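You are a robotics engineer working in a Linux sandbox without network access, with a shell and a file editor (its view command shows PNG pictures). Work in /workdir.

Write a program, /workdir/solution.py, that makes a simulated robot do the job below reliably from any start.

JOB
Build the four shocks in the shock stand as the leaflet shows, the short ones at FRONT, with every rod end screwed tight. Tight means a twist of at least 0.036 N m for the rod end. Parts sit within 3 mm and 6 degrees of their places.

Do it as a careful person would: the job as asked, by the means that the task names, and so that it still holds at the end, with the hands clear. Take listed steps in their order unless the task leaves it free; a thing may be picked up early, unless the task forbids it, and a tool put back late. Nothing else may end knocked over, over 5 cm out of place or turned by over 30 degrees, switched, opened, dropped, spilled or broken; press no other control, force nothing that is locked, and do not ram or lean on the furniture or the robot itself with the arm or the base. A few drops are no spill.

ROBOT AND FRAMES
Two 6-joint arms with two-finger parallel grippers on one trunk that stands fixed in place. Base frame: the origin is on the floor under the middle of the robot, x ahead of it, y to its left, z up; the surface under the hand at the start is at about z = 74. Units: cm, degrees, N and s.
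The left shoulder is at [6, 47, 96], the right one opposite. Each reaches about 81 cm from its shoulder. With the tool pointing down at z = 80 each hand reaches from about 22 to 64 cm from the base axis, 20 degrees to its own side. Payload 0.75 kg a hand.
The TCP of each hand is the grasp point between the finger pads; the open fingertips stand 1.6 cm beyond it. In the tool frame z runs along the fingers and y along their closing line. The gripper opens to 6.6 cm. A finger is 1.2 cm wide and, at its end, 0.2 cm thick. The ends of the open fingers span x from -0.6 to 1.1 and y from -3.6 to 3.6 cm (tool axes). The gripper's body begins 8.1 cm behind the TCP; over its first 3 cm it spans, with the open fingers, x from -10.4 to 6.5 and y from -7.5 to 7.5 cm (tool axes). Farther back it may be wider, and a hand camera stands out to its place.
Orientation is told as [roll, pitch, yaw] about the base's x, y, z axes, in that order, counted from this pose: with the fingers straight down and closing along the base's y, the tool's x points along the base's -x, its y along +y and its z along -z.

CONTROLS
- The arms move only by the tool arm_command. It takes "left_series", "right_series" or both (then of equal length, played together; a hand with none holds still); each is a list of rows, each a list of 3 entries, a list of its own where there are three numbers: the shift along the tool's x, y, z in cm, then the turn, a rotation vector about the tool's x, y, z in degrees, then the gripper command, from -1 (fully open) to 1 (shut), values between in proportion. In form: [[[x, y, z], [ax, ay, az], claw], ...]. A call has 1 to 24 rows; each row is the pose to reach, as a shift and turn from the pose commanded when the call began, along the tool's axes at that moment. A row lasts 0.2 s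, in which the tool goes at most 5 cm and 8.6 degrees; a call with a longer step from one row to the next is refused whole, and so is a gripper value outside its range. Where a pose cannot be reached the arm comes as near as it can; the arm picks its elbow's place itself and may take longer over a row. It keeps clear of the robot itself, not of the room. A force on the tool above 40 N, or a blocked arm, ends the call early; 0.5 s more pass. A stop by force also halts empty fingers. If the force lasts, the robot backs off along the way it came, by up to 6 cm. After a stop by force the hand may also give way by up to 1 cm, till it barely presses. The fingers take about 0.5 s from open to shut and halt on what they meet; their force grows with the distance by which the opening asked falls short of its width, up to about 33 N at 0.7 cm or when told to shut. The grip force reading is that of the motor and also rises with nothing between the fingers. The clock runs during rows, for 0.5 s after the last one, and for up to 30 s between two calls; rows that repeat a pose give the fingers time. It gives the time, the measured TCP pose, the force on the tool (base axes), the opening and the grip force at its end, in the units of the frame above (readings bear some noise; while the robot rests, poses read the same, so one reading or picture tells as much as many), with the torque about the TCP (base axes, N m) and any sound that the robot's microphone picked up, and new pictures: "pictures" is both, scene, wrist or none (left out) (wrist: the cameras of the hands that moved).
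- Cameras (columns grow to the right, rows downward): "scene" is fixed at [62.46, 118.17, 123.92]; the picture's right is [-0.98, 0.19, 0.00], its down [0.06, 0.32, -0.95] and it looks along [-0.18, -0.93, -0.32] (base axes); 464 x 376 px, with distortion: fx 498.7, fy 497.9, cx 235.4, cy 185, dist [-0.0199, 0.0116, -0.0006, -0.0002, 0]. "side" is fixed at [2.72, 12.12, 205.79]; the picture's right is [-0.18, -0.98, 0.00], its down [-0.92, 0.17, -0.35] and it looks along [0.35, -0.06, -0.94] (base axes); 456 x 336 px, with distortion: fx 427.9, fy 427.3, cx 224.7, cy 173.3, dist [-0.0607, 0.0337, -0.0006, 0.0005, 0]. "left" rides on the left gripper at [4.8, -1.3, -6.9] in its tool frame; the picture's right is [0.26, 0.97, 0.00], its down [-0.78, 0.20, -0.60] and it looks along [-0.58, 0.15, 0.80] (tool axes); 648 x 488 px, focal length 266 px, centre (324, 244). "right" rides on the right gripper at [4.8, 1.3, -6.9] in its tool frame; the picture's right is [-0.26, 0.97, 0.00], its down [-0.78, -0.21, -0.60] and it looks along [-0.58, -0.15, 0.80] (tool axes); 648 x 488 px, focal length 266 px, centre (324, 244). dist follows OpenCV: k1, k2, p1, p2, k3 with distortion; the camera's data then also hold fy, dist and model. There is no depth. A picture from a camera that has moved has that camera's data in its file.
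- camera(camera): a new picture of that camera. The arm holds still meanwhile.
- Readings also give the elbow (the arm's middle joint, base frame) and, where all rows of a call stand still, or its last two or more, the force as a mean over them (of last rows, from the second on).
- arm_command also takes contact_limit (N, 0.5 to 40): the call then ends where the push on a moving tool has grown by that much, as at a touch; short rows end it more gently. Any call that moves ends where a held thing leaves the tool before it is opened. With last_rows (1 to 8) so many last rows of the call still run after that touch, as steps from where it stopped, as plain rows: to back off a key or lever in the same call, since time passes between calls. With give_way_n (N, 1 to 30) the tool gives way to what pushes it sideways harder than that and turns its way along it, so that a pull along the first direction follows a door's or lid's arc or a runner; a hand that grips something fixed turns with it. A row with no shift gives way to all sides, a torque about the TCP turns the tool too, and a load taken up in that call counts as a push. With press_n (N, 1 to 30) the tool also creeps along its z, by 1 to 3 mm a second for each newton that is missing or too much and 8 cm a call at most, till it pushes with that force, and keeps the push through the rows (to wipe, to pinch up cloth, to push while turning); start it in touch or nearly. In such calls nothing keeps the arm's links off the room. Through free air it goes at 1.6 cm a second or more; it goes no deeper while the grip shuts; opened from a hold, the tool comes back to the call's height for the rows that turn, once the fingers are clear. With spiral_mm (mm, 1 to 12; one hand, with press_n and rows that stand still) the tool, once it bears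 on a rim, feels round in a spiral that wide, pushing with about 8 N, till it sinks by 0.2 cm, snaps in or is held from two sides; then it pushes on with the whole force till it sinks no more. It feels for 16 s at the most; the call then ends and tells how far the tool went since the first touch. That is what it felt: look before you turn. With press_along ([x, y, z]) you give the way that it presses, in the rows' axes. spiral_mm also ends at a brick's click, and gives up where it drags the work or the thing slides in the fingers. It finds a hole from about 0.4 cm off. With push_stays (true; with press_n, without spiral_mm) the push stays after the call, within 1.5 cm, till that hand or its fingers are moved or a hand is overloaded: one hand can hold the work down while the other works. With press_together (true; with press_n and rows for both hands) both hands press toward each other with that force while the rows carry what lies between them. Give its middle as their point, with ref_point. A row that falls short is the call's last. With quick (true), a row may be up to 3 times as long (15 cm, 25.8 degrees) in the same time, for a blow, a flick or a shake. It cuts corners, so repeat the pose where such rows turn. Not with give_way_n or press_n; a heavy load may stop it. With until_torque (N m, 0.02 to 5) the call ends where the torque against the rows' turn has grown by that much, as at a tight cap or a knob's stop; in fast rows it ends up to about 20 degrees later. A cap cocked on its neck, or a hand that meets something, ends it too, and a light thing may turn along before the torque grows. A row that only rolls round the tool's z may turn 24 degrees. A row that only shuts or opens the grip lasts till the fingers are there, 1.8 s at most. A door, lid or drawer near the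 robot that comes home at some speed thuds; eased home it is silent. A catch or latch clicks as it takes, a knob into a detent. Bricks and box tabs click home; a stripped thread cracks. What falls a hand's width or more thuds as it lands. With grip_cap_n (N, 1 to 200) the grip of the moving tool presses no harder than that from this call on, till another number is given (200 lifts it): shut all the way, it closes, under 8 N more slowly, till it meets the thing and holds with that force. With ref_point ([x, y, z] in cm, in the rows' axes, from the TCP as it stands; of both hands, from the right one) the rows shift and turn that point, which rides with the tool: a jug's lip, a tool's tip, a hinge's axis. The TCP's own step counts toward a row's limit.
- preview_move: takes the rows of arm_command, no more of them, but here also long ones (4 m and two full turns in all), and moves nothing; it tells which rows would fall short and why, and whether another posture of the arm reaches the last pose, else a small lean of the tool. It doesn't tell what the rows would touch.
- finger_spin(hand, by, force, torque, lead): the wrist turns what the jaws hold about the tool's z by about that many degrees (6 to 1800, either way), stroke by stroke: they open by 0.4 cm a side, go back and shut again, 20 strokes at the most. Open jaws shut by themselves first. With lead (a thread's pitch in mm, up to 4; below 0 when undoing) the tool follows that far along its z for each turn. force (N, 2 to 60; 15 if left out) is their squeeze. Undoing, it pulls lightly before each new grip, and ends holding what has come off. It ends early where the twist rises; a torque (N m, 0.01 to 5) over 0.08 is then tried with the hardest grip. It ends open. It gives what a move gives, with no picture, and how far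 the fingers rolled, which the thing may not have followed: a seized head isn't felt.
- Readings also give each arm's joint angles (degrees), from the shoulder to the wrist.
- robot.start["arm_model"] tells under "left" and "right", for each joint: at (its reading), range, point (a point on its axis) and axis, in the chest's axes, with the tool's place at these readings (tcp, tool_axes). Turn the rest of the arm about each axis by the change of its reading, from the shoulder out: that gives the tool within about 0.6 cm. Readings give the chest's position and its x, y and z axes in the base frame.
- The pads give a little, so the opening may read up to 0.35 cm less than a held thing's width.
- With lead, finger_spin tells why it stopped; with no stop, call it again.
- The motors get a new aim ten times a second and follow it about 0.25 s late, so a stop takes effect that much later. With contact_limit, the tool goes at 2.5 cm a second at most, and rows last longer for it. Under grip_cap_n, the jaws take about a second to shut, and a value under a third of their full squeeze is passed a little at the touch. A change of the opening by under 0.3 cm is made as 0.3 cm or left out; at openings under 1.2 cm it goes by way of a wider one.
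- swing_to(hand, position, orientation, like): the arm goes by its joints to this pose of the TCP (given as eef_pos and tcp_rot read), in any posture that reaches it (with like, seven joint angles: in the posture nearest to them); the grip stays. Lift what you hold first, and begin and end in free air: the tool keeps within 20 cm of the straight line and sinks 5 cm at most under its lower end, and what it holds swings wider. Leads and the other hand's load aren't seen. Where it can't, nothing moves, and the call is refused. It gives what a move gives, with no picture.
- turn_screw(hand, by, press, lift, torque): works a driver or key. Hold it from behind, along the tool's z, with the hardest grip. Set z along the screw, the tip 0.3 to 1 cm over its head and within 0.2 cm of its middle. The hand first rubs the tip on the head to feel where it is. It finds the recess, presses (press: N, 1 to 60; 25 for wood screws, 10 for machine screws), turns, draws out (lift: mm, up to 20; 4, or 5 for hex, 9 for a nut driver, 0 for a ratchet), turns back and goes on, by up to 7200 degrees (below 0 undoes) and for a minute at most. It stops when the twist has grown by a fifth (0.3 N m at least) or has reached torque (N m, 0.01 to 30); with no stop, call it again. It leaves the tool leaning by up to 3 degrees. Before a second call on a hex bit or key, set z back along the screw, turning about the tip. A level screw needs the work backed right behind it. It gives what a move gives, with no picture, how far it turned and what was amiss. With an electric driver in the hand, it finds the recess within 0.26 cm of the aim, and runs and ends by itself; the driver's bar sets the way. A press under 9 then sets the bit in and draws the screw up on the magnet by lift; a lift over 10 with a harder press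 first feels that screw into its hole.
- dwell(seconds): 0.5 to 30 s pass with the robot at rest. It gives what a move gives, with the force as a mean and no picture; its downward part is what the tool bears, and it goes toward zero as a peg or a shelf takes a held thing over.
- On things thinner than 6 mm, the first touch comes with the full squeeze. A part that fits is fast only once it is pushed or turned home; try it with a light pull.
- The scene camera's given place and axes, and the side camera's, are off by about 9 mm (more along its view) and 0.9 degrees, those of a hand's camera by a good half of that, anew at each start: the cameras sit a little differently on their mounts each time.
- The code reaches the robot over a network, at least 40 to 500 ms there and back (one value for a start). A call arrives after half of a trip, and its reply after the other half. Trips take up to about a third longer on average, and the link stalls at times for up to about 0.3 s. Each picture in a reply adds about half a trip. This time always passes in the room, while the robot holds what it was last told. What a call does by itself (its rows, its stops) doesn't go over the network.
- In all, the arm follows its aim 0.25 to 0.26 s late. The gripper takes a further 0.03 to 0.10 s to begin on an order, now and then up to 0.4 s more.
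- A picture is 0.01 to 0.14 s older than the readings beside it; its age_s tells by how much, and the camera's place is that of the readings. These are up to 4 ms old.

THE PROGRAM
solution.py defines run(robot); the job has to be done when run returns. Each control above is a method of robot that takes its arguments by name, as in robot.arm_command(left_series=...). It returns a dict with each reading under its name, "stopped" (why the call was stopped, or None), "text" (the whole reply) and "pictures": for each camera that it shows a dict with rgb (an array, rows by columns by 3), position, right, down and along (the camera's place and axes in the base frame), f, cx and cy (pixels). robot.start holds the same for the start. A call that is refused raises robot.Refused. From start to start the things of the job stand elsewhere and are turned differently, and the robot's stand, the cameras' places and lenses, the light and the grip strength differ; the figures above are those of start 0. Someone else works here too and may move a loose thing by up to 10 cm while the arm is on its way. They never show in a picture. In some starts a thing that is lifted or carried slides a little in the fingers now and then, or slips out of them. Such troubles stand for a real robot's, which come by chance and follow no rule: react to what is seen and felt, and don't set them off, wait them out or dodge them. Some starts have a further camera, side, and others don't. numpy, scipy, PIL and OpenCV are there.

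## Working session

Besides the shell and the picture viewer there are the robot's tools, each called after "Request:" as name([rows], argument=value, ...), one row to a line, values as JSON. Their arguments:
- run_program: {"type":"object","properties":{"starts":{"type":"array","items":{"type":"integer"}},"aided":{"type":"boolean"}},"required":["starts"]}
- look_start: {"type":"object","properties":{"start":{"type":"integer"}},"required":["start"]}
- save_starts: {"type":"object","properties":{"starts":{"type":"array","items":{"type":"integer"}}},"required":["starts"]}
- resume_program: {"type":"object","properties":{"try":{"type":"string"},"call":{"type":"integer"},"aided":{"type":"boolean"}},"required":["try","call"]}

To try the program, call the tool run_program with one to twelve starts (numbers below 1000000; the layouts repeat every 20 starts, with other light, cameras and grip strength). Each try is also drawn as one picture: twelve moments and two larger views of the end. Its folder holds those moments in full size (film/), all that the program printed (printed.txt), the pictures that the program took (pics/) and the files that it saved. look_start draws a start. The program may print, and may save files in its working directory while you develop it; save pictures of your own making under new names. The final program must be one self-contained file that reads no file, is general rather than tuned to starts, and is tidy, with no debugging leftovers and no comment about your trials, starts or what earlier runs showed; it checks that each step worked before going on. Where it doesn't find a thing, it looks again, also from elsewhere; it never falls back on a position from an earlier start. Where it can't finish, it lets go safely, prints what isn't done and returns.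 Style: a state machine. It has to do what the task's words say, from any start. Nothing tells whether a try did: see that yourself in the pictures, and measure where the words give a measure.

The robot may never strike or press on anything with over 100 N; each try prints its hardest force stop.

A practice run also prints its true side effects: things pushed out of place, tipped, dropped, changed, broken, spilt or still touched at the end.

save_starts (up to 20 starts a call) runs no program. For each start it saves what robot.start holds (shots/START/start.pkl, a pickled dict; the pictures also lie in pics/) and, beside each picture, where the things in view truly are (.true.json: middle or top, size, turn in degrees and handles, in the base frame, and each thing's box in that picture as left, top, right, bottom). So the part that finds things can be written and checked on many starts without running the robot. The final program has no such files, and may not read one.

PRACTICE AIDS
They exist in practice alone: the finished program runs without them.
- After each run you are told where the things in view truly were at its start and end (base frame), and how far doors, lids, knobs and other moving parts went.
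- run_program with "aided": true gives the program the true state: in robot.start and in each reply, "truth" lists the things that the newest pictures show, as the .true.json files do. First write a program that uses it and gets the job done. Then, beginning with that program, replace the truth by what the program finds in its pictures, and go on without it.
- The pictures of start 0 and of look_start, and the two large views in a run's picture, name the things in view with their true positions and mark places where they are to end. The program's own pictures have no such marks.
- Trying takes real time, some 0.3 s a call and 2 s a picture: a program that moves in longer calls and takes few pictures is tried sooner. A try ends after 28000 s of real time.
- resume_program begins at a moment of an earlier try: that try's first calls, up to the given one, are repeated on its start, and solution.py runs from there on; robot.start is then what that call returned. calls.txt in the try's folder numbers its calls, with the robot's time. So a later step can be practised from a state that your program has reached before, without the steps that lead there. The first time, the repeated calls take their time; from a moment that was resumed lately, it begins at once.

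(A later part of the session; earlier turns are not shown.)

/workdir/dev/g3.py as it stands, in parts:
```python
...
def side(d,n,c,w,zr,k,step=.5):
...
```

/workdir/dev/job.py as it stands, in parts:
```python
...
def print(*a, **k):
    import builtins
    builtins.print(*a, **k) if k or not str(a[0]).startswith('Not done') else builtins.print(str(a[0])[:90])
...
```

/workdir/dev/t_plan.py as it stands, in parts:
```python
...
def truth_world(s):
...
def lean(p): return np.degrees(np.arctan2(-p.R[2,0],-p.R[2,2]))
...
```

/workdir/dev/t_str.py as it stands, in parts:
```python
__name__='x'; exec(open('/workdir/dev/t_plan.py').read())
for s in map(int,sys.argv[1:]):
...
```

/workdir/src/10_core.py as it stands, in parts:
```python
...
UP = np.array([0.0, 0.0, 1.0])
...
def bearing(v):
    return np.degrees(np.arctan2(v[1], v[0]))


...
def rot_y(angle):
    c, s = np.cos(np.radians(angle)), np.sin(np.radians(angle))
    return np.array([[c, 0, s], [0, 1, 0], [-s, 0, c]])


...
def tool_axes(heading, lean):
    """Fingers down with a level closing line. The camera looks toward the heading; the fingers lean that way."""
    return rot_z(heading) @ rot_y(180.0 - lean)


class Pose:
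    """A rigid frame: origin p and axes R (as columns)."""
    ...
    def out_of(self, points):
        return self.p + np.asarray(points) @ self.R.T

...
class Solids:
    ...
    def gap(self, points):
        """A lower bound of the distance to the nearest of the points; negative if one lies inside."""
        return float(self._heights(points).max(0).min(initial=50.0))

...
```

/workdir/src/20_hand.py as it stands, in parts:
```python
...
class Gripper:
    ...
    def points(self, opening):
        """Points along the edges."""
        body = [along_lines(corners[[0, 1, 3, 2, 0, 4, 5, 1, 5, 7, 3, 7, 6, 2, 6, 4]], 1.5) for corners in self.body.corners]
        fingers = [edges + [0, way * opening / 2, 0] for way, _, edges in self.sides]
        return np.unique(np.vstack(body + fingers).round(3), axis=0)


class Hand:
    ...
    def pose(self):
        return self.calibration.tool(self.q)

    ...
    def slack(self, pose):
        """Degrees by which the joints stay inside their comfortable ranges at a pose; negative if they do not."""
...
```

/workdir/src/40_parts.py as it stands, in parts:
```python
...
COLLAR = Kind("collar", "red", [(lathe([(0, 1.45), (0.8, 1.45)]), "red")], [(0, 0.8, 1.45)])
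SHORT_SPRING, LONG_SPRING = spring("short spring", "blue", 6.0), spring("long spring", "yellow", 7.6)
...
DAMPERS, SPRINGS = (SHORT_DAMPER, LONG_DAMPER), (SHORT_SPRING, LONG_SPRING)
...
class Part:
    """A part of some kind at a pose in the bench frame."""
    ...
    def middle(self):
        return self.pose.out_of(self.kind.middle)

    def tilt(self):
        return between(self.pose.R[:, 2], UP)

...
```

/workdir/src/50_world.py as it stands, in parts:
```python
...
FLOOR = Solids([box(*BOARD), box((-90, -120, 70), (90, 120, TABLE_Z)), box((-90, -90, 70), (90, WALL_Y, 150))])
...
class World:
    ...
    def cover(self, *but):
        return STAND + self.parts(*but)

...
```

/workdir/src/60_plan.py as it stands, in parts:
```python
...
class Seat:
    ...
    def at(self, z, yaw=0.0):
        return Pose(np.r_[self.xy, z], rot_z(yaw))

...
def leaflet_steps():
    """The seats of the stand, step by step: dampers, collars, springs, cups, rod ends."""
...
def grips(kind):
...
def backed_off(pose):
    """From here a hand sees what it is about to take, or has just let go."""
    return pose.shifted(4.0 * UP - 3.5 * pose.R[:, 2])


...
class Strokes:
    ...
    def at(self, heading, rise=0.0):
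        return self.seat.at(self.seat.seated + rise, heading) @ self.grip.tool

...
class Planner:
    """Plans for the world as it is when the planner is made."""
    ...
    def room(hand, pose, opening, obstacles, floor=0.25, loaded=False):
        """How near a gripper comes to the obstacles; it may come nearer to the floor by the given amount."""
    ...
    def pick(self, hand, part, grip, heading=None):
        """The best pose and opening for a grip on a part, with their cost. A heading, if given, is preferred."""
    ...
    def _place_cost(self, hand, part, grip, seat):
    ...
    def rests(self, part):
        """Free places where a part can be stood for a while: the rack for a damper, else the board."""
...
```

View /workdir/v/m.png

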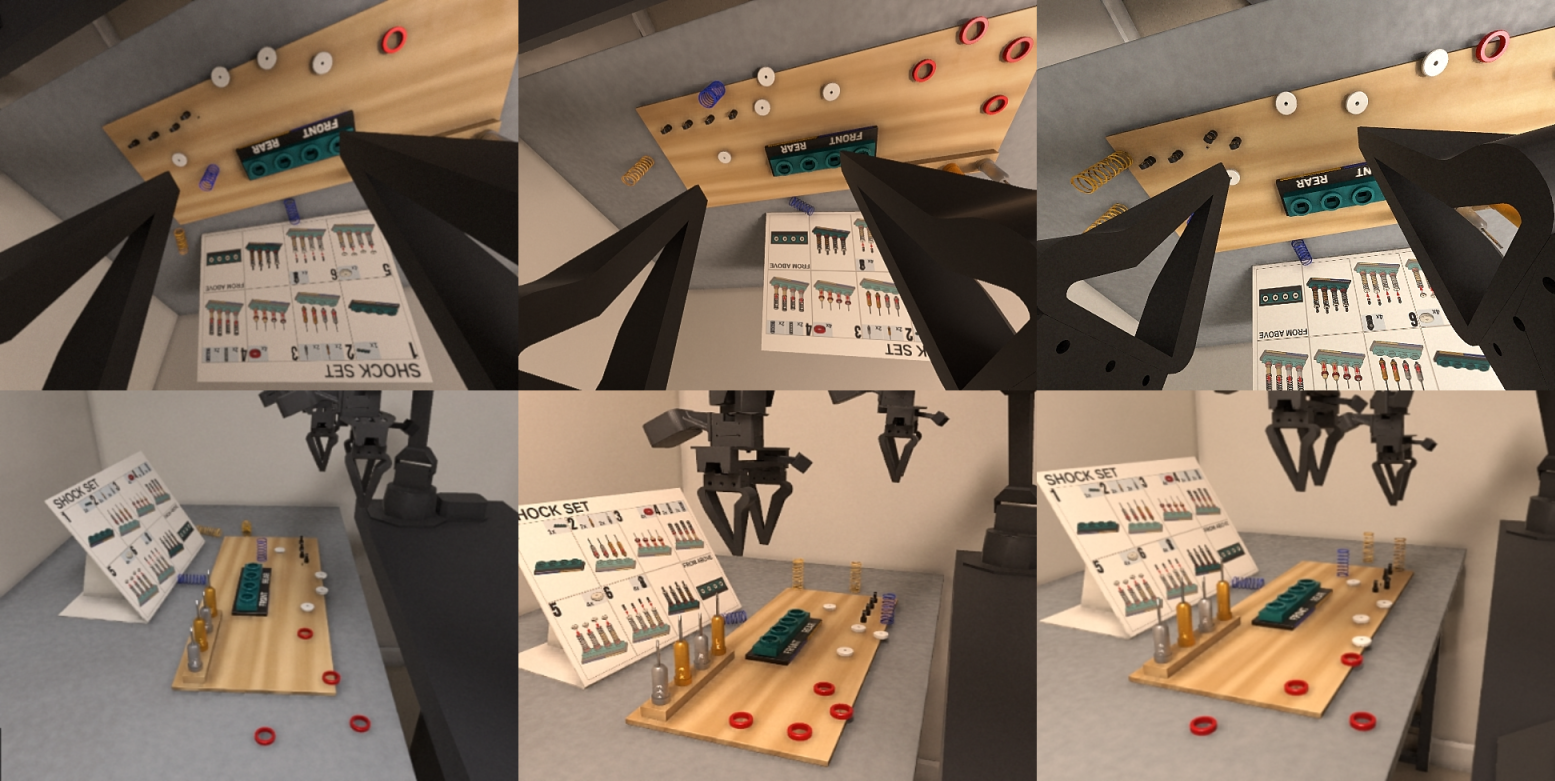

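```bash
cd /workdir; cat > /tmp/a.py <<'E'
__name__='x'; exec(open('/workdir/dev/t_plan.py').read())
for s in (3,4,15):
    W,H=truth_world(s); steps=leaflet_steps(); W.loose=[p for p in W.loose if p.kind not in DAMPERS+(COLLAR,)]
    for st in steps[:2]:
        for seat in st: W.mounted.append(Part(seat.kind,seat.at(seat.seated)))
    part=[p for p in W.loose if p.kind is SHORT_SPRING and p.tilt()>80][0]
    W.loose=[p for p in W.loose if p is part or p.kind not in SPRINGS]
    P=Planner(W,H); print('layout',s,part.middle(),part.pose.R[:,2])
    flip=Part(part.kind,part.pose@Pose(UP*part.kind.height,rot_y(180)))
    for g in sorted(grips(part.kind),key=lambda g:(g.tip,lean(g.tool))):
        if abs(lean(g.tool))<25: continue
        row=[]
        for h in H:
            W.loose.append(flip); W.loose.remove(part); P2=Planner(W,H); c2=P2.pick(h,flip,g)[0]; W.loose.append(part); W.loose.remove(flip)
            row.append('%s pick %5.1f flipped %5.1f place %s rest %.1f'%(h.side[0],P.pick(h,part,g)[0],c2,np.array([P._place_cost(h,part,g,seat) for seat in steps[2][:2]]),min(P._place_cost(h,part,g,r) for r in P.rests(part)[::3])))
        print('  tip %.1f lean %3.0f'%(g.tip,lean(g.tool)),' | '.join(row).replace('100.0','  -  ').replace('100.',' -  '))
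E
python3 /tmp/a.py | grep -E "layout|tip 4.2"
```

```text
layout 3 [13.9  -4.5  75.28] [ 1.   -0.05  0.  ]
  tip 4.2 lean -60 l pick   -   flipped   -   place [2.51 5.41] rest 1.5 | r pick   -   flipped   -   place [1.78 2.69] rest 0.5
  tip 4.2 lean -55 l pick   -   flipped   -   place [2.5  4.98] rest 1.5 | r pick   -   flipped   -   place [1.72 2.26] rest 0.5
  tip 4.2 lean -50 l pick   -   flipped   -   place [  2.75  -    ] rest 1.4 | r pick   -   flipped   -   place [1.75 2.25] rest 0.3
  tip 4.2 lean -45 l pick   -   flipped   -   place [  2.75  -    ] rest 1.2 | r pick   -   flipped   -   place [1.75 2.21] rest 0.0
  tip 4.2 lean -40 l pick   -   flipped   -   place [  3.31  -    ] rest 1.2 | r pick   -   flipped   -   place [1.8  2.14] rest 0.0
  tip 4.2 lean -35 l pick   -   flipped   -   place [  4.52  -    ] rest 1.2 | r pick   -   flipped   -   place [1.84 1.84] rest 0.0
  tip 4.2 lean -30 l pick   -   flipped   -   place [ -    -  ] rest 1.0 | r pick   -   flipped   -   place [1.89 1.67] rest 0.0
  tip 4.2 lean  25 l pick   -   flipped   -   place [ -    -  ] rest 0.0 | r pick   -   flipped   -   place [0.46 0.71] rest 0.0
  tip 4.2 lean  30 l pick   -   flipped   -   place [ -    -  ] rest 0.0 | r pick   -   flipped   -   place [0.65 0.72] rest 0.0
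  tip 4.2 lean  35 l pick   -   flipped   -   place [  2.06  -    ] rest 0.3 | r pick   -   flipped   -   place [0.6  0.72] rest 0.0
  tip 4.2 lean  40 l pick   -   flipped   -   place [  0.67  -    ] rest 0.5 | r pick   -   flipped   -   place [0.72 0.72] rest 0.0
  tip 4.2 lean  45 l pick   -   flipped   -   place [  0.07  -    ] rest 0.5 | r pick   -   flipped   -   place [0.66 0.71] rest 0.5
  tip 4.2 lean  50 l pick   -   flipped   -   place [0.28 2.  ] rest 0.5 | r pick   -   flipped   -   place [0.5 0.5] rest 0.5
  tip 4.2 lean  55 l pick   -   flipped   -   place [0.5 2.3] rest 0.5 | r pick   -   flipped   -   place [0.5 0.5] rest 0.5
  tip 4.2 lean  60 l pick   -   flipped   -   place [0.5 2.1] rest 0.8 | r pick   -   flipped   -   place [0.75 0.75] rest 0.5
layout 4 [13.   -5.8  75.28] [0.72 0.69 0.  ]
  tip 4.2 lean -60 l pick   -   flipped   -   place [2.27 2.54] rest 1.0 | r pick   -   flipped   -   place [2.03 3.07] rest 0.8
  tip 4.2 lean -55 l pick   -   flipped   -   place [2.01 2.26] rest 0.8 | r pick   -   flipped   -   place [2.01 2.14] rest 0.8
  tip 4.2 lean -50 l pick   -   flipped   -   place [2.   2.25] rest 0.8 | r pick   -   flipped   -   place [2. 2.] rest 0.3
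  tip 4.2 lean -45 l pick   -   flipped   -   place [2.   2.25] rest 0.4 | r pick   -   flipped   -   place [2.11 2.  ] rest 0.2
  tip 4.2 lean -40 l pick   -   flipped   -   place [2.15 2.5 ] rest 0.0 | r pick   -   flipped   -   place [2.25 2.12] rest 0.2
  tip 4.2 lean -35 l pick   -   flipped   -   place [2.46 2.71] rest 0.0 | r pick   -   flipped   -   place [2.46 2.14] rest 0.2
  tip 4.2 lean -30 l pick   -   flipped   -   place [2.46 3.12] rest 0.0 | r pick   -   flipped   -   place [2.46 2.19] rest 0.2
  tip 4.2 lean  25 l pick   -   flipped   -   place [0.07 1.47] rest 0.0 | r pick   -   flipped   -   place [0.43 0.76] rest 0.0
  tip 4.2 lean  30 l pick   -   flipped   -   place [0.22 0.43] rest 0.3 | r pick   -   flipped   -   place [0.43 0.93] rest 0.0
  tip 4.2 lean  35 l pick   -   flipped   -   place [0.22 0.65] rest 0.5 | r pick   -   flipped   -   place [0.5  0.93] rest 0.0
  tip 4.2 lean  40 l pick   -   flipped   -   place [0.43 0.65] rest 0.5 | r pick   -   flipped   -   place [0.67 0.82] rest 0.5
  tip 4.2 lean  45 l pick   -   flipped   -   place [0.56 0.5 ] rest 0.5 | r pick   -   flipped   -   place [0.69 0.75] rest 0.2
  tip 4.2 lean  50 l pick   -   flipped   -   place [0.5 0.5] rest 0.5 | r pick   -   flipped   -   place [0.61 0.75] rest 0.3
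  tip 4.2 lean  55 l pick   -   flipped   -   place [0.5 0.5] rest 0.8 | r pick   -   flipped   -   place [0.56 0.75] rest 0.5
  tip 4.2 lean  60 l pick   -   flipped   -   place [0.5 0.5] rest 0.8 | r pick   -   flipped   -   place [0.56 0.75] rest 0.5
layout 15 [13.2  -9.7  75.28] [-0.99 -0.12  0.  ]
  tip 4.2 lean -60 l pick   -   flipped   -   place [2.03 2.48] rest 0.8 | r pick   -   flipped   -   place [4.52 3.04] rest 1.5
  tip 4.2 lean -55 l pick   -   flipped   -   place [2.01 2.26] rest 0.5 | r pick   -   flipped   -   place [3.31 2.49] rest 1.3
  tip 4.2 lean -50 l pick   -   flipped   -   place [2.   2.25] rest 0.1 | r pick   -   flipped   -   place [2.99 2.25] rest 1.3
  tip 4.2 lean -45 l pick   -   flipped   -   place [2.   2.25] rest 0.0 | r pick   -   flipped   -   place [3.39 2.35] rest 1.2
  tip 4.2 lean -40 l pick   -   flipped   -   place [2.15 2.36] rest 0.0 | r pick   -   flipped   -   place [3.73 2.96] rest 1.1
  tip 4.2 lean -35 l pick   -   flipped   -   place [2.43 2.52] rest 0.0 | r pick   -   flipped   -   place [4.66 2.93] rest 1.0
  tip 4.2 lean -30 l pick   -   flipped   -   place [2.46 2.83] rest 0.0 | r pick   -   flipped   -   place [ -       3.67] rest 1.0
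  tip 4.2 lean  25 l pick   -   flipped   -   place [0.   1.24] rest 0.0 | r pick   -   flipped   -   place [ -      2.8] rest 0.0
  tip 4.2 lean  30 l pick   -   flipped   -   place [0.22 0.65] rest 0.0 | r pick   -   flipped   -   place [ -       1.56] rest 0.0
  tip 4.2 lean  35 l pick   -   flipped   -   place [0.22 0.52] rest 0.3 | r pick   -   flipped   -   place [2.2  1.14] rest 0.0
  tip 4.2 lean  40 l pick   -   flipped   -   place [0.47 0.72] rest 0.5 | r pick   -   flipped   -   place [1.03 0.93] rest 0.0
  tip 4.2 lean  45 l pick   -   flipped   -   place [0.65 0.72] rest 0.0 | r pick   -   flipped   -   place [0.9  0.92] rest 0.3
  tip 4.2 lean  50 l pick   -   flipped   -   place [0.5  0.52] rest 0.4 | r pick   -   flipped   -   place [0.6  0.75] rest 0.5
  tip 4.2 lean  55 l pick   -   flipped   -   place [0.5 0.5] rest 0.5 | r pick   -   flipped   -   place [0.5  0.75] rest 0.5
  tip 4.2 lean  60 l pick   -   flipped   -   place [0.5 0.5] rest 0.8 | r pick   4.7 flipped   -   place [0.5  0.75] rest 0.5
```

```bash
cd /workdir; cat > /tmp/a.py <<'E'
__name__='x'; exec(open('/workdir/dev/t_plan.py').read())
for s in (3,4,15):
    W,H=truth_world(s); steps=leaflet_steps(); W.loose=[p for p in W.loose if p.kind not in DAMPERS+(COLLAR,)]
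    for st in steps[:2]:
        for seat in st: W.mounted.append(Part(seat.kind,seat.at(seat.seated)))
    part=[p for p in W.loose if p.kind is SHORT_SPRING and p.tilt()>80][0]
    W.loose=[p for p in W.loose if p is part or p.kind not in SPRINGS]
    P=Planner(W,H); print('layout',s,part.middle(),part.pose.R[:,2]); h=H[1]
    ax=part.pose.R[:,2]*np.sign(part.pose.R[0,2]); hd=bearing(ax)
    for along in (-1.8,0):
      for th in range(-10,61,10):
        pose=Pose(part.middle()+along*ax,tool_axes(hd,th)); b=backed_off(pose)
        r=lambda p,o:'%5.1f'%P.room(h,p,4.2,o,50)
        print('  along',along,'theta',th,'slack %5.1f %5.1f'%(h.slack(pose),h.slack(b)),'leaf',r(pose,W.leaflet),r(b,W.leaflet),'stand',r(pose,W.cover(part)),r(b,W.cover(part)),'floor %.2f'%FLOOR.gap(pose.out_of(h.gripper.points(4.2))))
E
python3 /tmp/a.py; grep -h leaflet runs/01[0-3]_start*/log.txt
```

```text
layout 3 [13.9  -4.5  75.28] [ 1.   -0.05  0.  ]
  along -1.8 theta -10 slack  -7.3 -90.0 leaf  -2.9  -0.2 stand   4.9   6.1 floor -0.30
  along -1.8 theta 0 slack   6.1   4.9 leaf  -0.8   2.4 stand   3.7   4.9 floor -0.27
  along -1.8 theta 10 slack  13.4  13.7 leaf   1.4   5.1 stand   2.6   3.3 floor -0.40
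  along -1.8 theta 20 slack  18.1  20.2 leaf   3.7   7.9 stand   1.3   1.6 floor -0.48
  along -1.8 theta 30 slack  15.3  21.0 leaf   3.6   8.2 stand   0.1  -0.1 floor -0.51
  along -1.8 theta 40 slack  11.1  14.6 leaf   3.5   8.4 stand  -0.6  -1.1 floor -0.49
  along -1.8 theta 50 slack  11.7  16.8 leaf   3.5   8.6 stand  -1.9  -1.4 floor -0.41
  along -1.8 theta 60 slack  -6.0   0.0 leaf   3.5   8.7 stand  -2.2  -1.4 floor -1.12
  along 0 theta -10 slack -90.0 -90.0 leaf  -4.5  -1.8 stand   5.9   7.6 floor -0.30
  along 0 theta 0 slack   0.9  -0.7 leaf  -2.5   0.8 stand   5.2   5.9 floor -0.27
  along 0 theta 10 slack   9.9  10.3 leaf  -0.2   3.5 stand   4.1   4.5 floor -0.40
  along 0 theta 20 slack  15.3  17.5 leaf   2.1   6.3 stand   2.5   2.6 floor -0.48
  along 0 theta 30 slack  16.9  22.3 leaf   2.0   6.6 stand   1.2   0.9 floor -0.51
  along 0 theta 40 slack  11.2  14.7 leaf   1.9   6.8 stand  -1.5  -0.0 floor -0.49
  along 0 theta 50 slack  14.4  15.8 leaf   1.8   7.0 stand  -2.0  -0.7 floor -0.41
  along 0 theta 60 slack  -5.1   0.5 leaf   1.9   7.1 stand  -1.3  -1.4 floor -1.12
layout 4 [13.   -5.8  75.28] [0.72 0.69 0.  ]
  along -1.8 theta -10 slack -90.0 -90.0 leaf  -0.8   2.0 stand   3.3   3.8 floor -0.35
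  along -1.8 theta 0 slack -90.0 -90.0 leaf   0.9   4.1 stand   2.9   3.8 floor -0.35
  along -1.8 theta 10 slack   6.3   7.0 leaf   2.7   6.3 stand   2.9   3.0 floor -0.40
  along -1.8 theta 20 slack  13.5  16.0 leaf   3.0   6.9 stand   1.4   2.0 floor -0.48
  along -1.8 theta 30 slack  10.4  15.5 leaf   2.9   7.1 stand   0.1   0.4 floor -0.51
  along -1.8 theta 40 slack  -2.9   0.4 leaf   2.8   7.2 stand  -0.4   0.3 floor -0.49
  along -1.8 theta 50 slack -20.3  -8.2 leaf   2.8   7.3 stand  -0.4   0.3 floor -0.41
  along -1.8 theta 60 slack -41.7 -38.4 leaf   2.8   7.3 stand  -1.0   0.4 floor -1.12
  along 0 theta -10 slack -90.0 -90.0 leaf  -2.0   0.8 stand   4.4   5.2 floor -0.30
  along 0 theta 0 slack -90.0 -90.0 leaf  -0.3   2.9 stand   3.5   4.1 floor -0.27
  along 0 theta 10 slack   0.3   1.3 leaf   1.5   5.1 stand   2.9   3.8 floor -0.40
  along 0 theta 20 slack   9.7  12.4 leaf   1.8   5.7 stand   2.5   3.2 floor -0.48
  along 0 theta 30 slack  13.6  18.2 leaf   1.7   5.9 stand   1.5   1.6 floor -0.51
  along 0 theta 40 slack  -1.0   2.3 leaf   1.7   6.0 stand   0.6   0.3 floor -0.49
  along 0 theta 50 slack -11.4  -2.1 leaf   1.7   6.1 stand  -0.3   0.3 floor -0.41
  along 0 theta 60 slack -39.9 -36.8 leaf   1.7   6.1 stand  -0.6  -0.2 floor -1.12
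layout 15 [13.2  -9.7  75.28] [-0.99 -0.12  0.  ]
  along -1.8 theta -10 slack -90.0 -90.0 leaf  -2.3   0.3 stand   4.2   5.3 floor -0.30
  along -1.8 theta 0 slack -90.0 -90.0 leaf  -0.3   2.9 stand   3.1   4.0 floor -0.27
  along -1.8 theta 10 slack -90.0 -90.0 leaf   1.9   5.7 stand   1.6   2.4 floor -0.40
  along -1.8 theta 20 slack  -3.0   1.0 leaf   4.2   8.4 stand   0.9   1.3 floor -0.48
  along -1.8 theta 30 slack   5.1  10.8 leaf   4.1   8.7 stand   0.3   0.9 floor -0.51
  along -1.8 theta 40 slack   8.4  17.0 leaf   4.0   8.9 stand  -0.6   0.0 floor -0.49
  along -1.8 theta 50 slack   9.1  13.1 leaf   4.0   9.1 stand  -1.1  -0.8 floor -0.41
  along -1.8 theta 60 slack   4.5   7.0 leaf   4.0   9.2 stand  -1.1  -1.2 floor -1.12
  along 0 theta -10 slack -90.0 -90.0 leaf  -3.9  -1.3 stand   5.1   6.4 floor -0.30
  along 0 theta 0 slack -90.0 -90.0 leaf  -1.9   1.3 stand   4.3   5.8 floor -0.27
  along 0 theta 10 slack -90.0 -90.0 leaf   0.3   4.0 stand   3.4   3.9 floor -0.40
  along 0 theta 20 slack -90.0  -8.1 leaf   2.6   6.8 stand   2.0   2.1 floor -0.48
  along 0 theta 30 slack   0.3   6.8 leaf   2.5   7.1 stand   0.6   1.3 floor -0.51
  along 0 theta 40 slack   4.9  13.9 leaf   2.4   7.3 stand  -0.1   0.5 floor -0.49
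  along 0 theta 50 slack   6.3  13.1 leaf   2.3   7.4 stand  -0.6   0.5 floor -0.41
  along 0 theta 60 slack   5.3  10.1 leaf   2.3   7.5 stand  -0.7  -0.7 floor -1.12
[47 103]    leaflet [ 16.12 -32.95  18.58  13.98]
[47 92]    leaflet [ 17.15 -12.99  18.79  33.98]
[46 92]    leaflet [ 17.1 -11.   17.1  36. ]
[47 92]    leaflet [ 14.68 -23.94  17.95  22.94]
[47 101]    leaflet [ 16.12 -32.95  18.58  13.98]
[47 90]    leaflet [ 17.15 -12.99  18.79  33.98]
[46 91]    leaflet [ 17.1 -11.   17.1  36. ]
[47 90]    leaflet [ 14.68 -23.94  17.95  22.94]
```

```bash
cd /workdir; grep -c "== pick" runs/01*/log.txt | grep -v ":0"; grep -B8 -A3 -E "slipped|left the tool|leaves" runs/01*/log.txt | cut -c1-230 | head -60; grep -h "load " runs/01*/log.txt | sed 's/.*slid \(\[[^]]*\]\).*/\1/' | tr -d '[]' | awk '{d=sqrt($1*$1+$2*$2+$3*$3); if(d>0.35) print}' | head -30
```

```text
runs/012_start0/log.txt:6
runs/012_start10/log.txt:4
runs/012_start2/log.txt:5
runs/012_start5/log.txt:2
runs/013_start0/log.txt:18
runs/013_start10/log.txt:8
runs/013_start2/log.txt:23
runs/013_start5/log.txt:21
runs/014_start0/log.txt:2
runs/015_start0/log.txt:3
runs/016_start0/log.txt:1
runs/012_start0/log.txt-[231 500]    examine True long damper [ 6.46 12.55 81.28] yaw -111 tilt 1.0 [0.52 0.67] ['long damper [ 6.5 12.4 81.2] y8.0 t0']
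runs/012_start0/log.txt-[231 500] == pick
runs/012_start0/log.txt-[232 503]    move l 6 to [ 6.31 12.72 87.9 ] miss [0.12 0.07 0.  ] dq [-0.09  0.11 -0.33 -0.77  0.28  0.51] F [-1.0, 1.5, -1.9] T [-0.02, -0.12, 0.04] op 1.98 0.1 
runs/012_start0/log.txt-[233 504]    move l 1 to [ 6.32 12.71 87.9 ] miss [-0.06  0.05 -0.02] dq [ 0.   -0.04 -0.03 -0.58  0.26  0.39] F [-3.2, 1.8, -1.0] T [0.03, -0.07, -0.08] op 1.98 0.1 
runs/012_start0/log.txt-[233 504]    settled l [-0.06  0.06 -0.02] [ 0.33  0.42 -0.34]
runs/012_start0/log.txt-[234 506]    move l 1 to [ 6.33 12.71 86.99] miss [ 0.04 -0.04 -0.07] dq [ 0.01  0.14 -0.07  0.22 -0.1  -0.17] F [0.5, -0.4, -0.6] T [0.05, 0.13, -0.04] op 1.98 0.0 
runs/012_start0/log.txt-[234 506]    settled l [ 0.04 -0.03 -0.07] [ 0.28  0.61 -0.23]
runs/012_start0/log.txt-[235 507]    opening l 0.0 -> 0.24 33.4 
runs/012_start0/log.txt:[236 510] stopped: stopped in row 6 (left hand): the held thing left the tool; the commanded pose is now the measured one
runs/012_start0/log.txt:[236 510] SETBACK the left arm stopped: stopped in row 6 (left hand): the held thing left the tool; the commanded pose is now the measured one
runs/012_start0/log.txt-[236 510] == recover
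runs/012_start0/log.txt-[236 510] == carry
runs/012_start0/log.txt-[239 518]    move r 23 to [ -5.88 -45.27 103.86] miss [-0.06 -0.1   0.18] dq [ 0.03  0.2  -0.57 -0.31  0.89  0.02] F [-0.7, -0.1, -0.3] T [0.07, -0.09, 0.02] op 6.6 0.1 
runs/012_start0/log.txt-[241 525]    move l 25 to [-0.03 -7.16 90.96] miss [-0.28 -0.17  0.  ] dq [ 0.25 -0.05  0.07  0.14  0.   -0.22] F [-4.9, 5.6, -3.0] T [-0.13, -0.05, 0.02] op 0.0 26.0 
runs/012_start0/log.txt-[242 525]    look l True 37 1.00 [ 0.    0.    0.    0.01 -0.01 -0.01]
runs/012_start0/log.txt-[243 531]    move r 21 to [ -1.35 -13.24  85.42] miss [-0.17 -0.19 -0.22] dq [-0.16 -0.01  0.06 -1.39 -0.06  1.31] F [-2.9, -1.6, 0.0] T [-0.1, 0.01, -0.06] op 6.6 0.2 
runs/012_start0/log.txt-[244 531]    look r True 190 0.82 [ 0.01 -0.01 -0.    0.01  0.   -0.01]
runs/012_start0/log.txt-[244 531]    load False mid [-0.29 -7.36 85.29] yaw -107 tilt 0.1 held-nominal [-0.05  0.05 -0.01 41.94 -0.3  50.89] agree [0.5  0.1  0.81 0.01] []
runs/012_start0/log.txt-[244 531] == lose
runs/012_start0/log.txt:[244 531] SETBACK a long damper slipped from the fingers
runs/012_start0/log.txt-[245 533]    opening l 3.3 -> 3.3 0.1 
runs/012_start0/log.txt-[245 533] == choose
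runs/012_start0/log.txt-[245 533] == search
--
runs/013_start0/log.txt-[517 1042] == recover
runs/013_start0/log.txt-[517 1042] == carry
runs/013_start0/log.txt-[519 1047]    move r 9 to [-8.46 -4.28 80.26] miss [-0.02 -0.    0.23] dq [-0.   -0.26 -0.07  0.07  0.37  0.12] F [1.0, 0.8, -2.0] T [-0.02, -0.08, 0.08] op 0.57 32.7 
runs/013_start0/log.txt-[520 1047]    look r True 39 0.57 [-0.01  0.01  0.    0.01  0.01  0.04]
runs/013_start0/log.txt-[521 1051]    move l 11 to [-11.21   6.45  88.2 ] miss [-0.12  0.08 -0.3 ] dq [-0.03  0.25  0.21  0.62  0.12 -0.83] F [-2.1, 0.7, 0.6] T [0.04, 0.12, -0.05] op 6.57 0.1 
runs/013_start0/log.txt-[522 1051]    look l True 110 0.71 [ 0.   -0.01 -0.   -0.01 -0.    0.01]
runs/013_start0/log.txt-[522 1051]    load False mid [-8.36 -4.27 78.75] yaw 53 tilt 0.1 slid [ 0.48 -0.11  0.03] agree [0.35 0.43 0.5  0.09] []
runs/013_start0/log.txt-[522 1051] == lose
runs/013_start0/log.txt:[522 1051] SETBACK a rod end slipped from the fingers
runs/013_start0/log.txt-[523 1053]    opening r 3.3 -> 3.27 0.1 
runs/013_start0/log.txt-[523 1053] == choose
runs/013_start0/log.txt-[523 1053] ROUTE right rod end [-11.51 -27.51  76.2 ] -> [ 0.  -7.2] the rod end of shock 4 cost 0.4 lean 5 cpu 0.5
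59 138    load True mid -0.15  6.89 84.53 yaw 77 tilt 0.8 held-nominal   -0.13   -0.02   -0.06  -21.24   -0.56 -122.74 agree 0.51 0.92 0.77 0.82 'short damper -0.1  6.9 84.4 y-92.0 t1'
62 140    load True mid -0.21  7.22 84.46 yaw 99 tilt 0.4 held-nominal   -0.04    0.03   -0.1   -23.     -0.55 -131.86 agree 0.52 0.9  0.76 0.86 'short damper -0.2  7.2 84.4 y-80.0 t0'
65 143    load True mid -0.09  7.08 84.41 yaw 85 tilt 0.1 held-nominal    0.13    0.     -0.06  -22.47   -0.38 -126.75 agree 0.52 0.93 0.77 0.85 'short damper -0.1  7.1 84.3 y-89.0 t0'
74 156    load True mid -0.06  7.13 84.54 yaw 88 tilt 2.3 held-nominal    0.37   -0.03   -0.14  -24.79    1.14 -124.13 agree 0.54 0.94 0.76 0.85 'short damper -0.1  7.1 84.4 y-84.0 t2'
96 205    load True mid -0.2   2.14 84.62 yaw 119 tilt 0.3 held-nominal   -0.21   -0.01    0.16  -57.23   -0.16 -159.48 agree 0.69 0.94 0.79 0.52 'short damper -0.2  2.2 84.6 y-68.0 t1'
103 226    load True mid -0.07  2.49 84.31 yaw 105 tilt 0.5 held-nominal   -0.13   -0.03    0.16  -51.8    -0.5  -146.37 agree 0.69 0.96 0.8  0.65 'short damper -0.1  2.5 84.2 y-67.0 t1'
110 245    load True mid  0.02  2.34 84.55 yaw 107 tilt 0.2 held-nominal   -0.11   -0.04    0.17  -52.83   -0.23 -148.2  agree 0.69 0.97 0.79 0.65 'short damper  0.   2.4 84.5 y-67.0 t0'
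117 264    load True mid -0.17  2.53 84.53 yaw 119 tilt 0.3 held-nominal   -0.15   -0.04    0.16  -56.73   -0.27 -158.91 agree 0.69 0.95 0.78 0.62 'short damper -0.1  2.5 84.5 y-67.0 t0'
120 267    load True mid  0.04  2.54 84.67 yaw 89 tilt 0.2 held-nominal   -0.27    0.07    0.12  -56.22   -0.42 -158.4  agree 0.69 0.89 0.77 0.52 'short damper  0.1  2.5 84.5 y-96.0 t1'
129 281    load True mid -0.06  2.47 84.35 yaw 87 tilt 0.6 held-nominal   -0.11   -0.02    0.09  -55.87   -0.33 -155.22 agree 0.69 0.91 0.77 0.55 'short damper -0.1  2.5 84.2 y-92.0 t0'
152 330    load True mid -0.27 -2.62 85.54 yaw 59 tilt 0.8 held-nominal  -0.17  -0.05   0.03 -55.28  -0.94 -97.54 agree 0.68 0.84 0.79 0.72 'long damper -0.2 -2.7 85.4 y-123.0 t0'
156 336    load True mid  0.06 -2.18 84.99 yaw 90 tilt 0.7 held-nominal  -0.02  -0.06   0.02 -55.68  -0.21 -97.07 agree 0.66 0.95 0.81 0.81 'long damper  0.1 -2.2 84.9 y-93.0 t1'
175 381    load True mid -0.19 -7.09 85.11 yaw 157 tilt 0.3 held-nominal   0.05  -0.03   0.08 103.54  -0.16 124.74 agree 0.49 0.94 0.82 0.6  'long damper -0.2 -7.  85.  y-60.0 t0'
181 401    load True mid  6.63 12.36 84.11 yaw 173 tilt 0.1 held-nominal  -0.12  -0.07   0.08  84.98  -0.4  102.69 agree 0.5  0.94 0.79 0.96 'long damper  6.6 12.4 84.  y-73.0 t0'
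184 404    load True mid  6.54 12.59 83.95 yaw 160 tilt 0.2 held-nominal -0.07  0.    0.09 74.79 -0.26 90.21 agree 0.49 0.85 0.8  0.94 'long damper  6.5 12.6 83.9 y-102.0 t0'
187 408    load True mid  6.48 12.56 83.86 yaw 112 tilt 0.1 held-nominal  -0.08   0.01   0.11  95.52  -0.02 114.96 agree 0.5  0.96 0.8  0.95 'long damper  6.5 12.6 83.8 y-118.0 t0'
190 412    load True mid  6.29 12.37 83.92 yaw 102 tilt 0.2 held-nominal    0.     -0.06    0.06 -107.74   -0.11 -129.63 agree 0.5  0.95 0.8  0.94 'long damper  6.3 12.4 83.8 y-86.0 t0'
212 463    load True mid -0.12 -7.53 85.5  yaw -143 tilt 0.6 held-nominal -0.16 -0.02  0.06 65.82  0.39 78.09 agree 0.5  0.95 0.8  0.64 'long damper -0.1 -7.5 85.4 y-24.0 t1'
218 478    load True mid  6.25 12.24 83.66 yaw -110 tilt 0.5 held-nominal -0.03 -0.07  0.02 65.45  0.24 77.18 agree 0.5  0.95 0.79 0.88 'long damper  6.2 12.4 83.5 y8.0 t0'
244 531    load False mid -0.29 -7.36 85.29 yaw -107 tilt 0.1 held-nominal -0.05  0.05 -0.01 41.94 -0.3  50.89 agree 0.5  0.1  0.81 0.01 
58 124    load True mid -0.13  7.15 84.54 yaw 76 tilt 0.6 held-nominal   -0.09    0.09   -0.06  -30.97   -0.74 -115.91 agree 0.61 0.87 0.77 0.81 'short damper -0.1  7.2 84.4 y-103.0 t0'
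61 126    load True mid  0.12  7.4  84.39 yaw 82 tilt 0.1 held-nominal   -0.15    0.08   -0.01  -28.61   -0.83 -107.69 agree 0.61 0.91 0.78 0.79 'short damper  0.1  7.4 84.3 y-90.0 t0'
64 128    load True mid -0.13  7.28 84.37 yaw 96 tilt 0.5 held-nominal   -0.15    0.07   -0.02  -30.23   -0.71 -113.86 agree 0.61 0.95 0.77 0.77 'short damper -0.1  7.3 84.3 y-81.0 t0'
84 170    load True mid -0.09  2.19 84.76 yaw 117 tilt 0.4 held-nominal   -0.11    0.06   -0.14  -74.73   -0.27 -128.46 agree 0.69 0.94 0.77 0.62 'short damper -0.1  2.2 84.7 y-53.0 t0'
87 172    load True mid  0.09  2.32 84.49 yaw 93 tilt 0.0 held-nominal   -0.12    0.06   -0.15  -76.3    -0.35 -131.04 agree 0.68 0.96 0.76 0.59 'short damper  0.1  2.3 84.4 y-79.0 t0'
98 186    load True mid -0.12  2.63 84.51 yaw 89 tilt 2.1 held-nominal    0.25    0.11   -0.38  -78.52    0.25 -129.2  agree 0.7  0.97 0.76 0.63 'short damper -0.1  2.6 84.4 y-83.0 t2'
118 225    load True mid -0.04 -2.64 85.51 yaw 88 tilt 0.3 held-nominal   -0.1     0.09   -0.02  -89.05   -0.42 -105.69 agree 0.59 0.99 0.8  0.76 'long damper  0.  -2.6 85.4 y-86.0 t0'
142 271    load True mid -0.12 -7.15 85.42 yaw 84 tilt 0.4 held-nominal  -0.17   0.06   0.03 -85.46  -0.53 -85.74 agree 0.55 0.9  0.86 0.69 'long damper -0.1 -7.1 85.3 y-87.0 t0'
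60 132    load True mid -0.    2.37 84.61 yaw 97 tilt 0.1 held-nominal  -0.1    0.11  -0.05 -31.91  -0.64 -56.09 agree 0.73 0.88 0.78 0.87 'short damper  0.   2.4 84.5 y-88.0 t0'
80 172    load True mid -0.07 -7.16 85.52 yaw 92 tilt 0.3 held-nominal  -0.06   0.1    0.11 -29.07  -0.02 -62.6  agree 0.75 0.96 0.8  0.95 'long damper -0.1 -7.2 85.4 y-102.0 t0'
```

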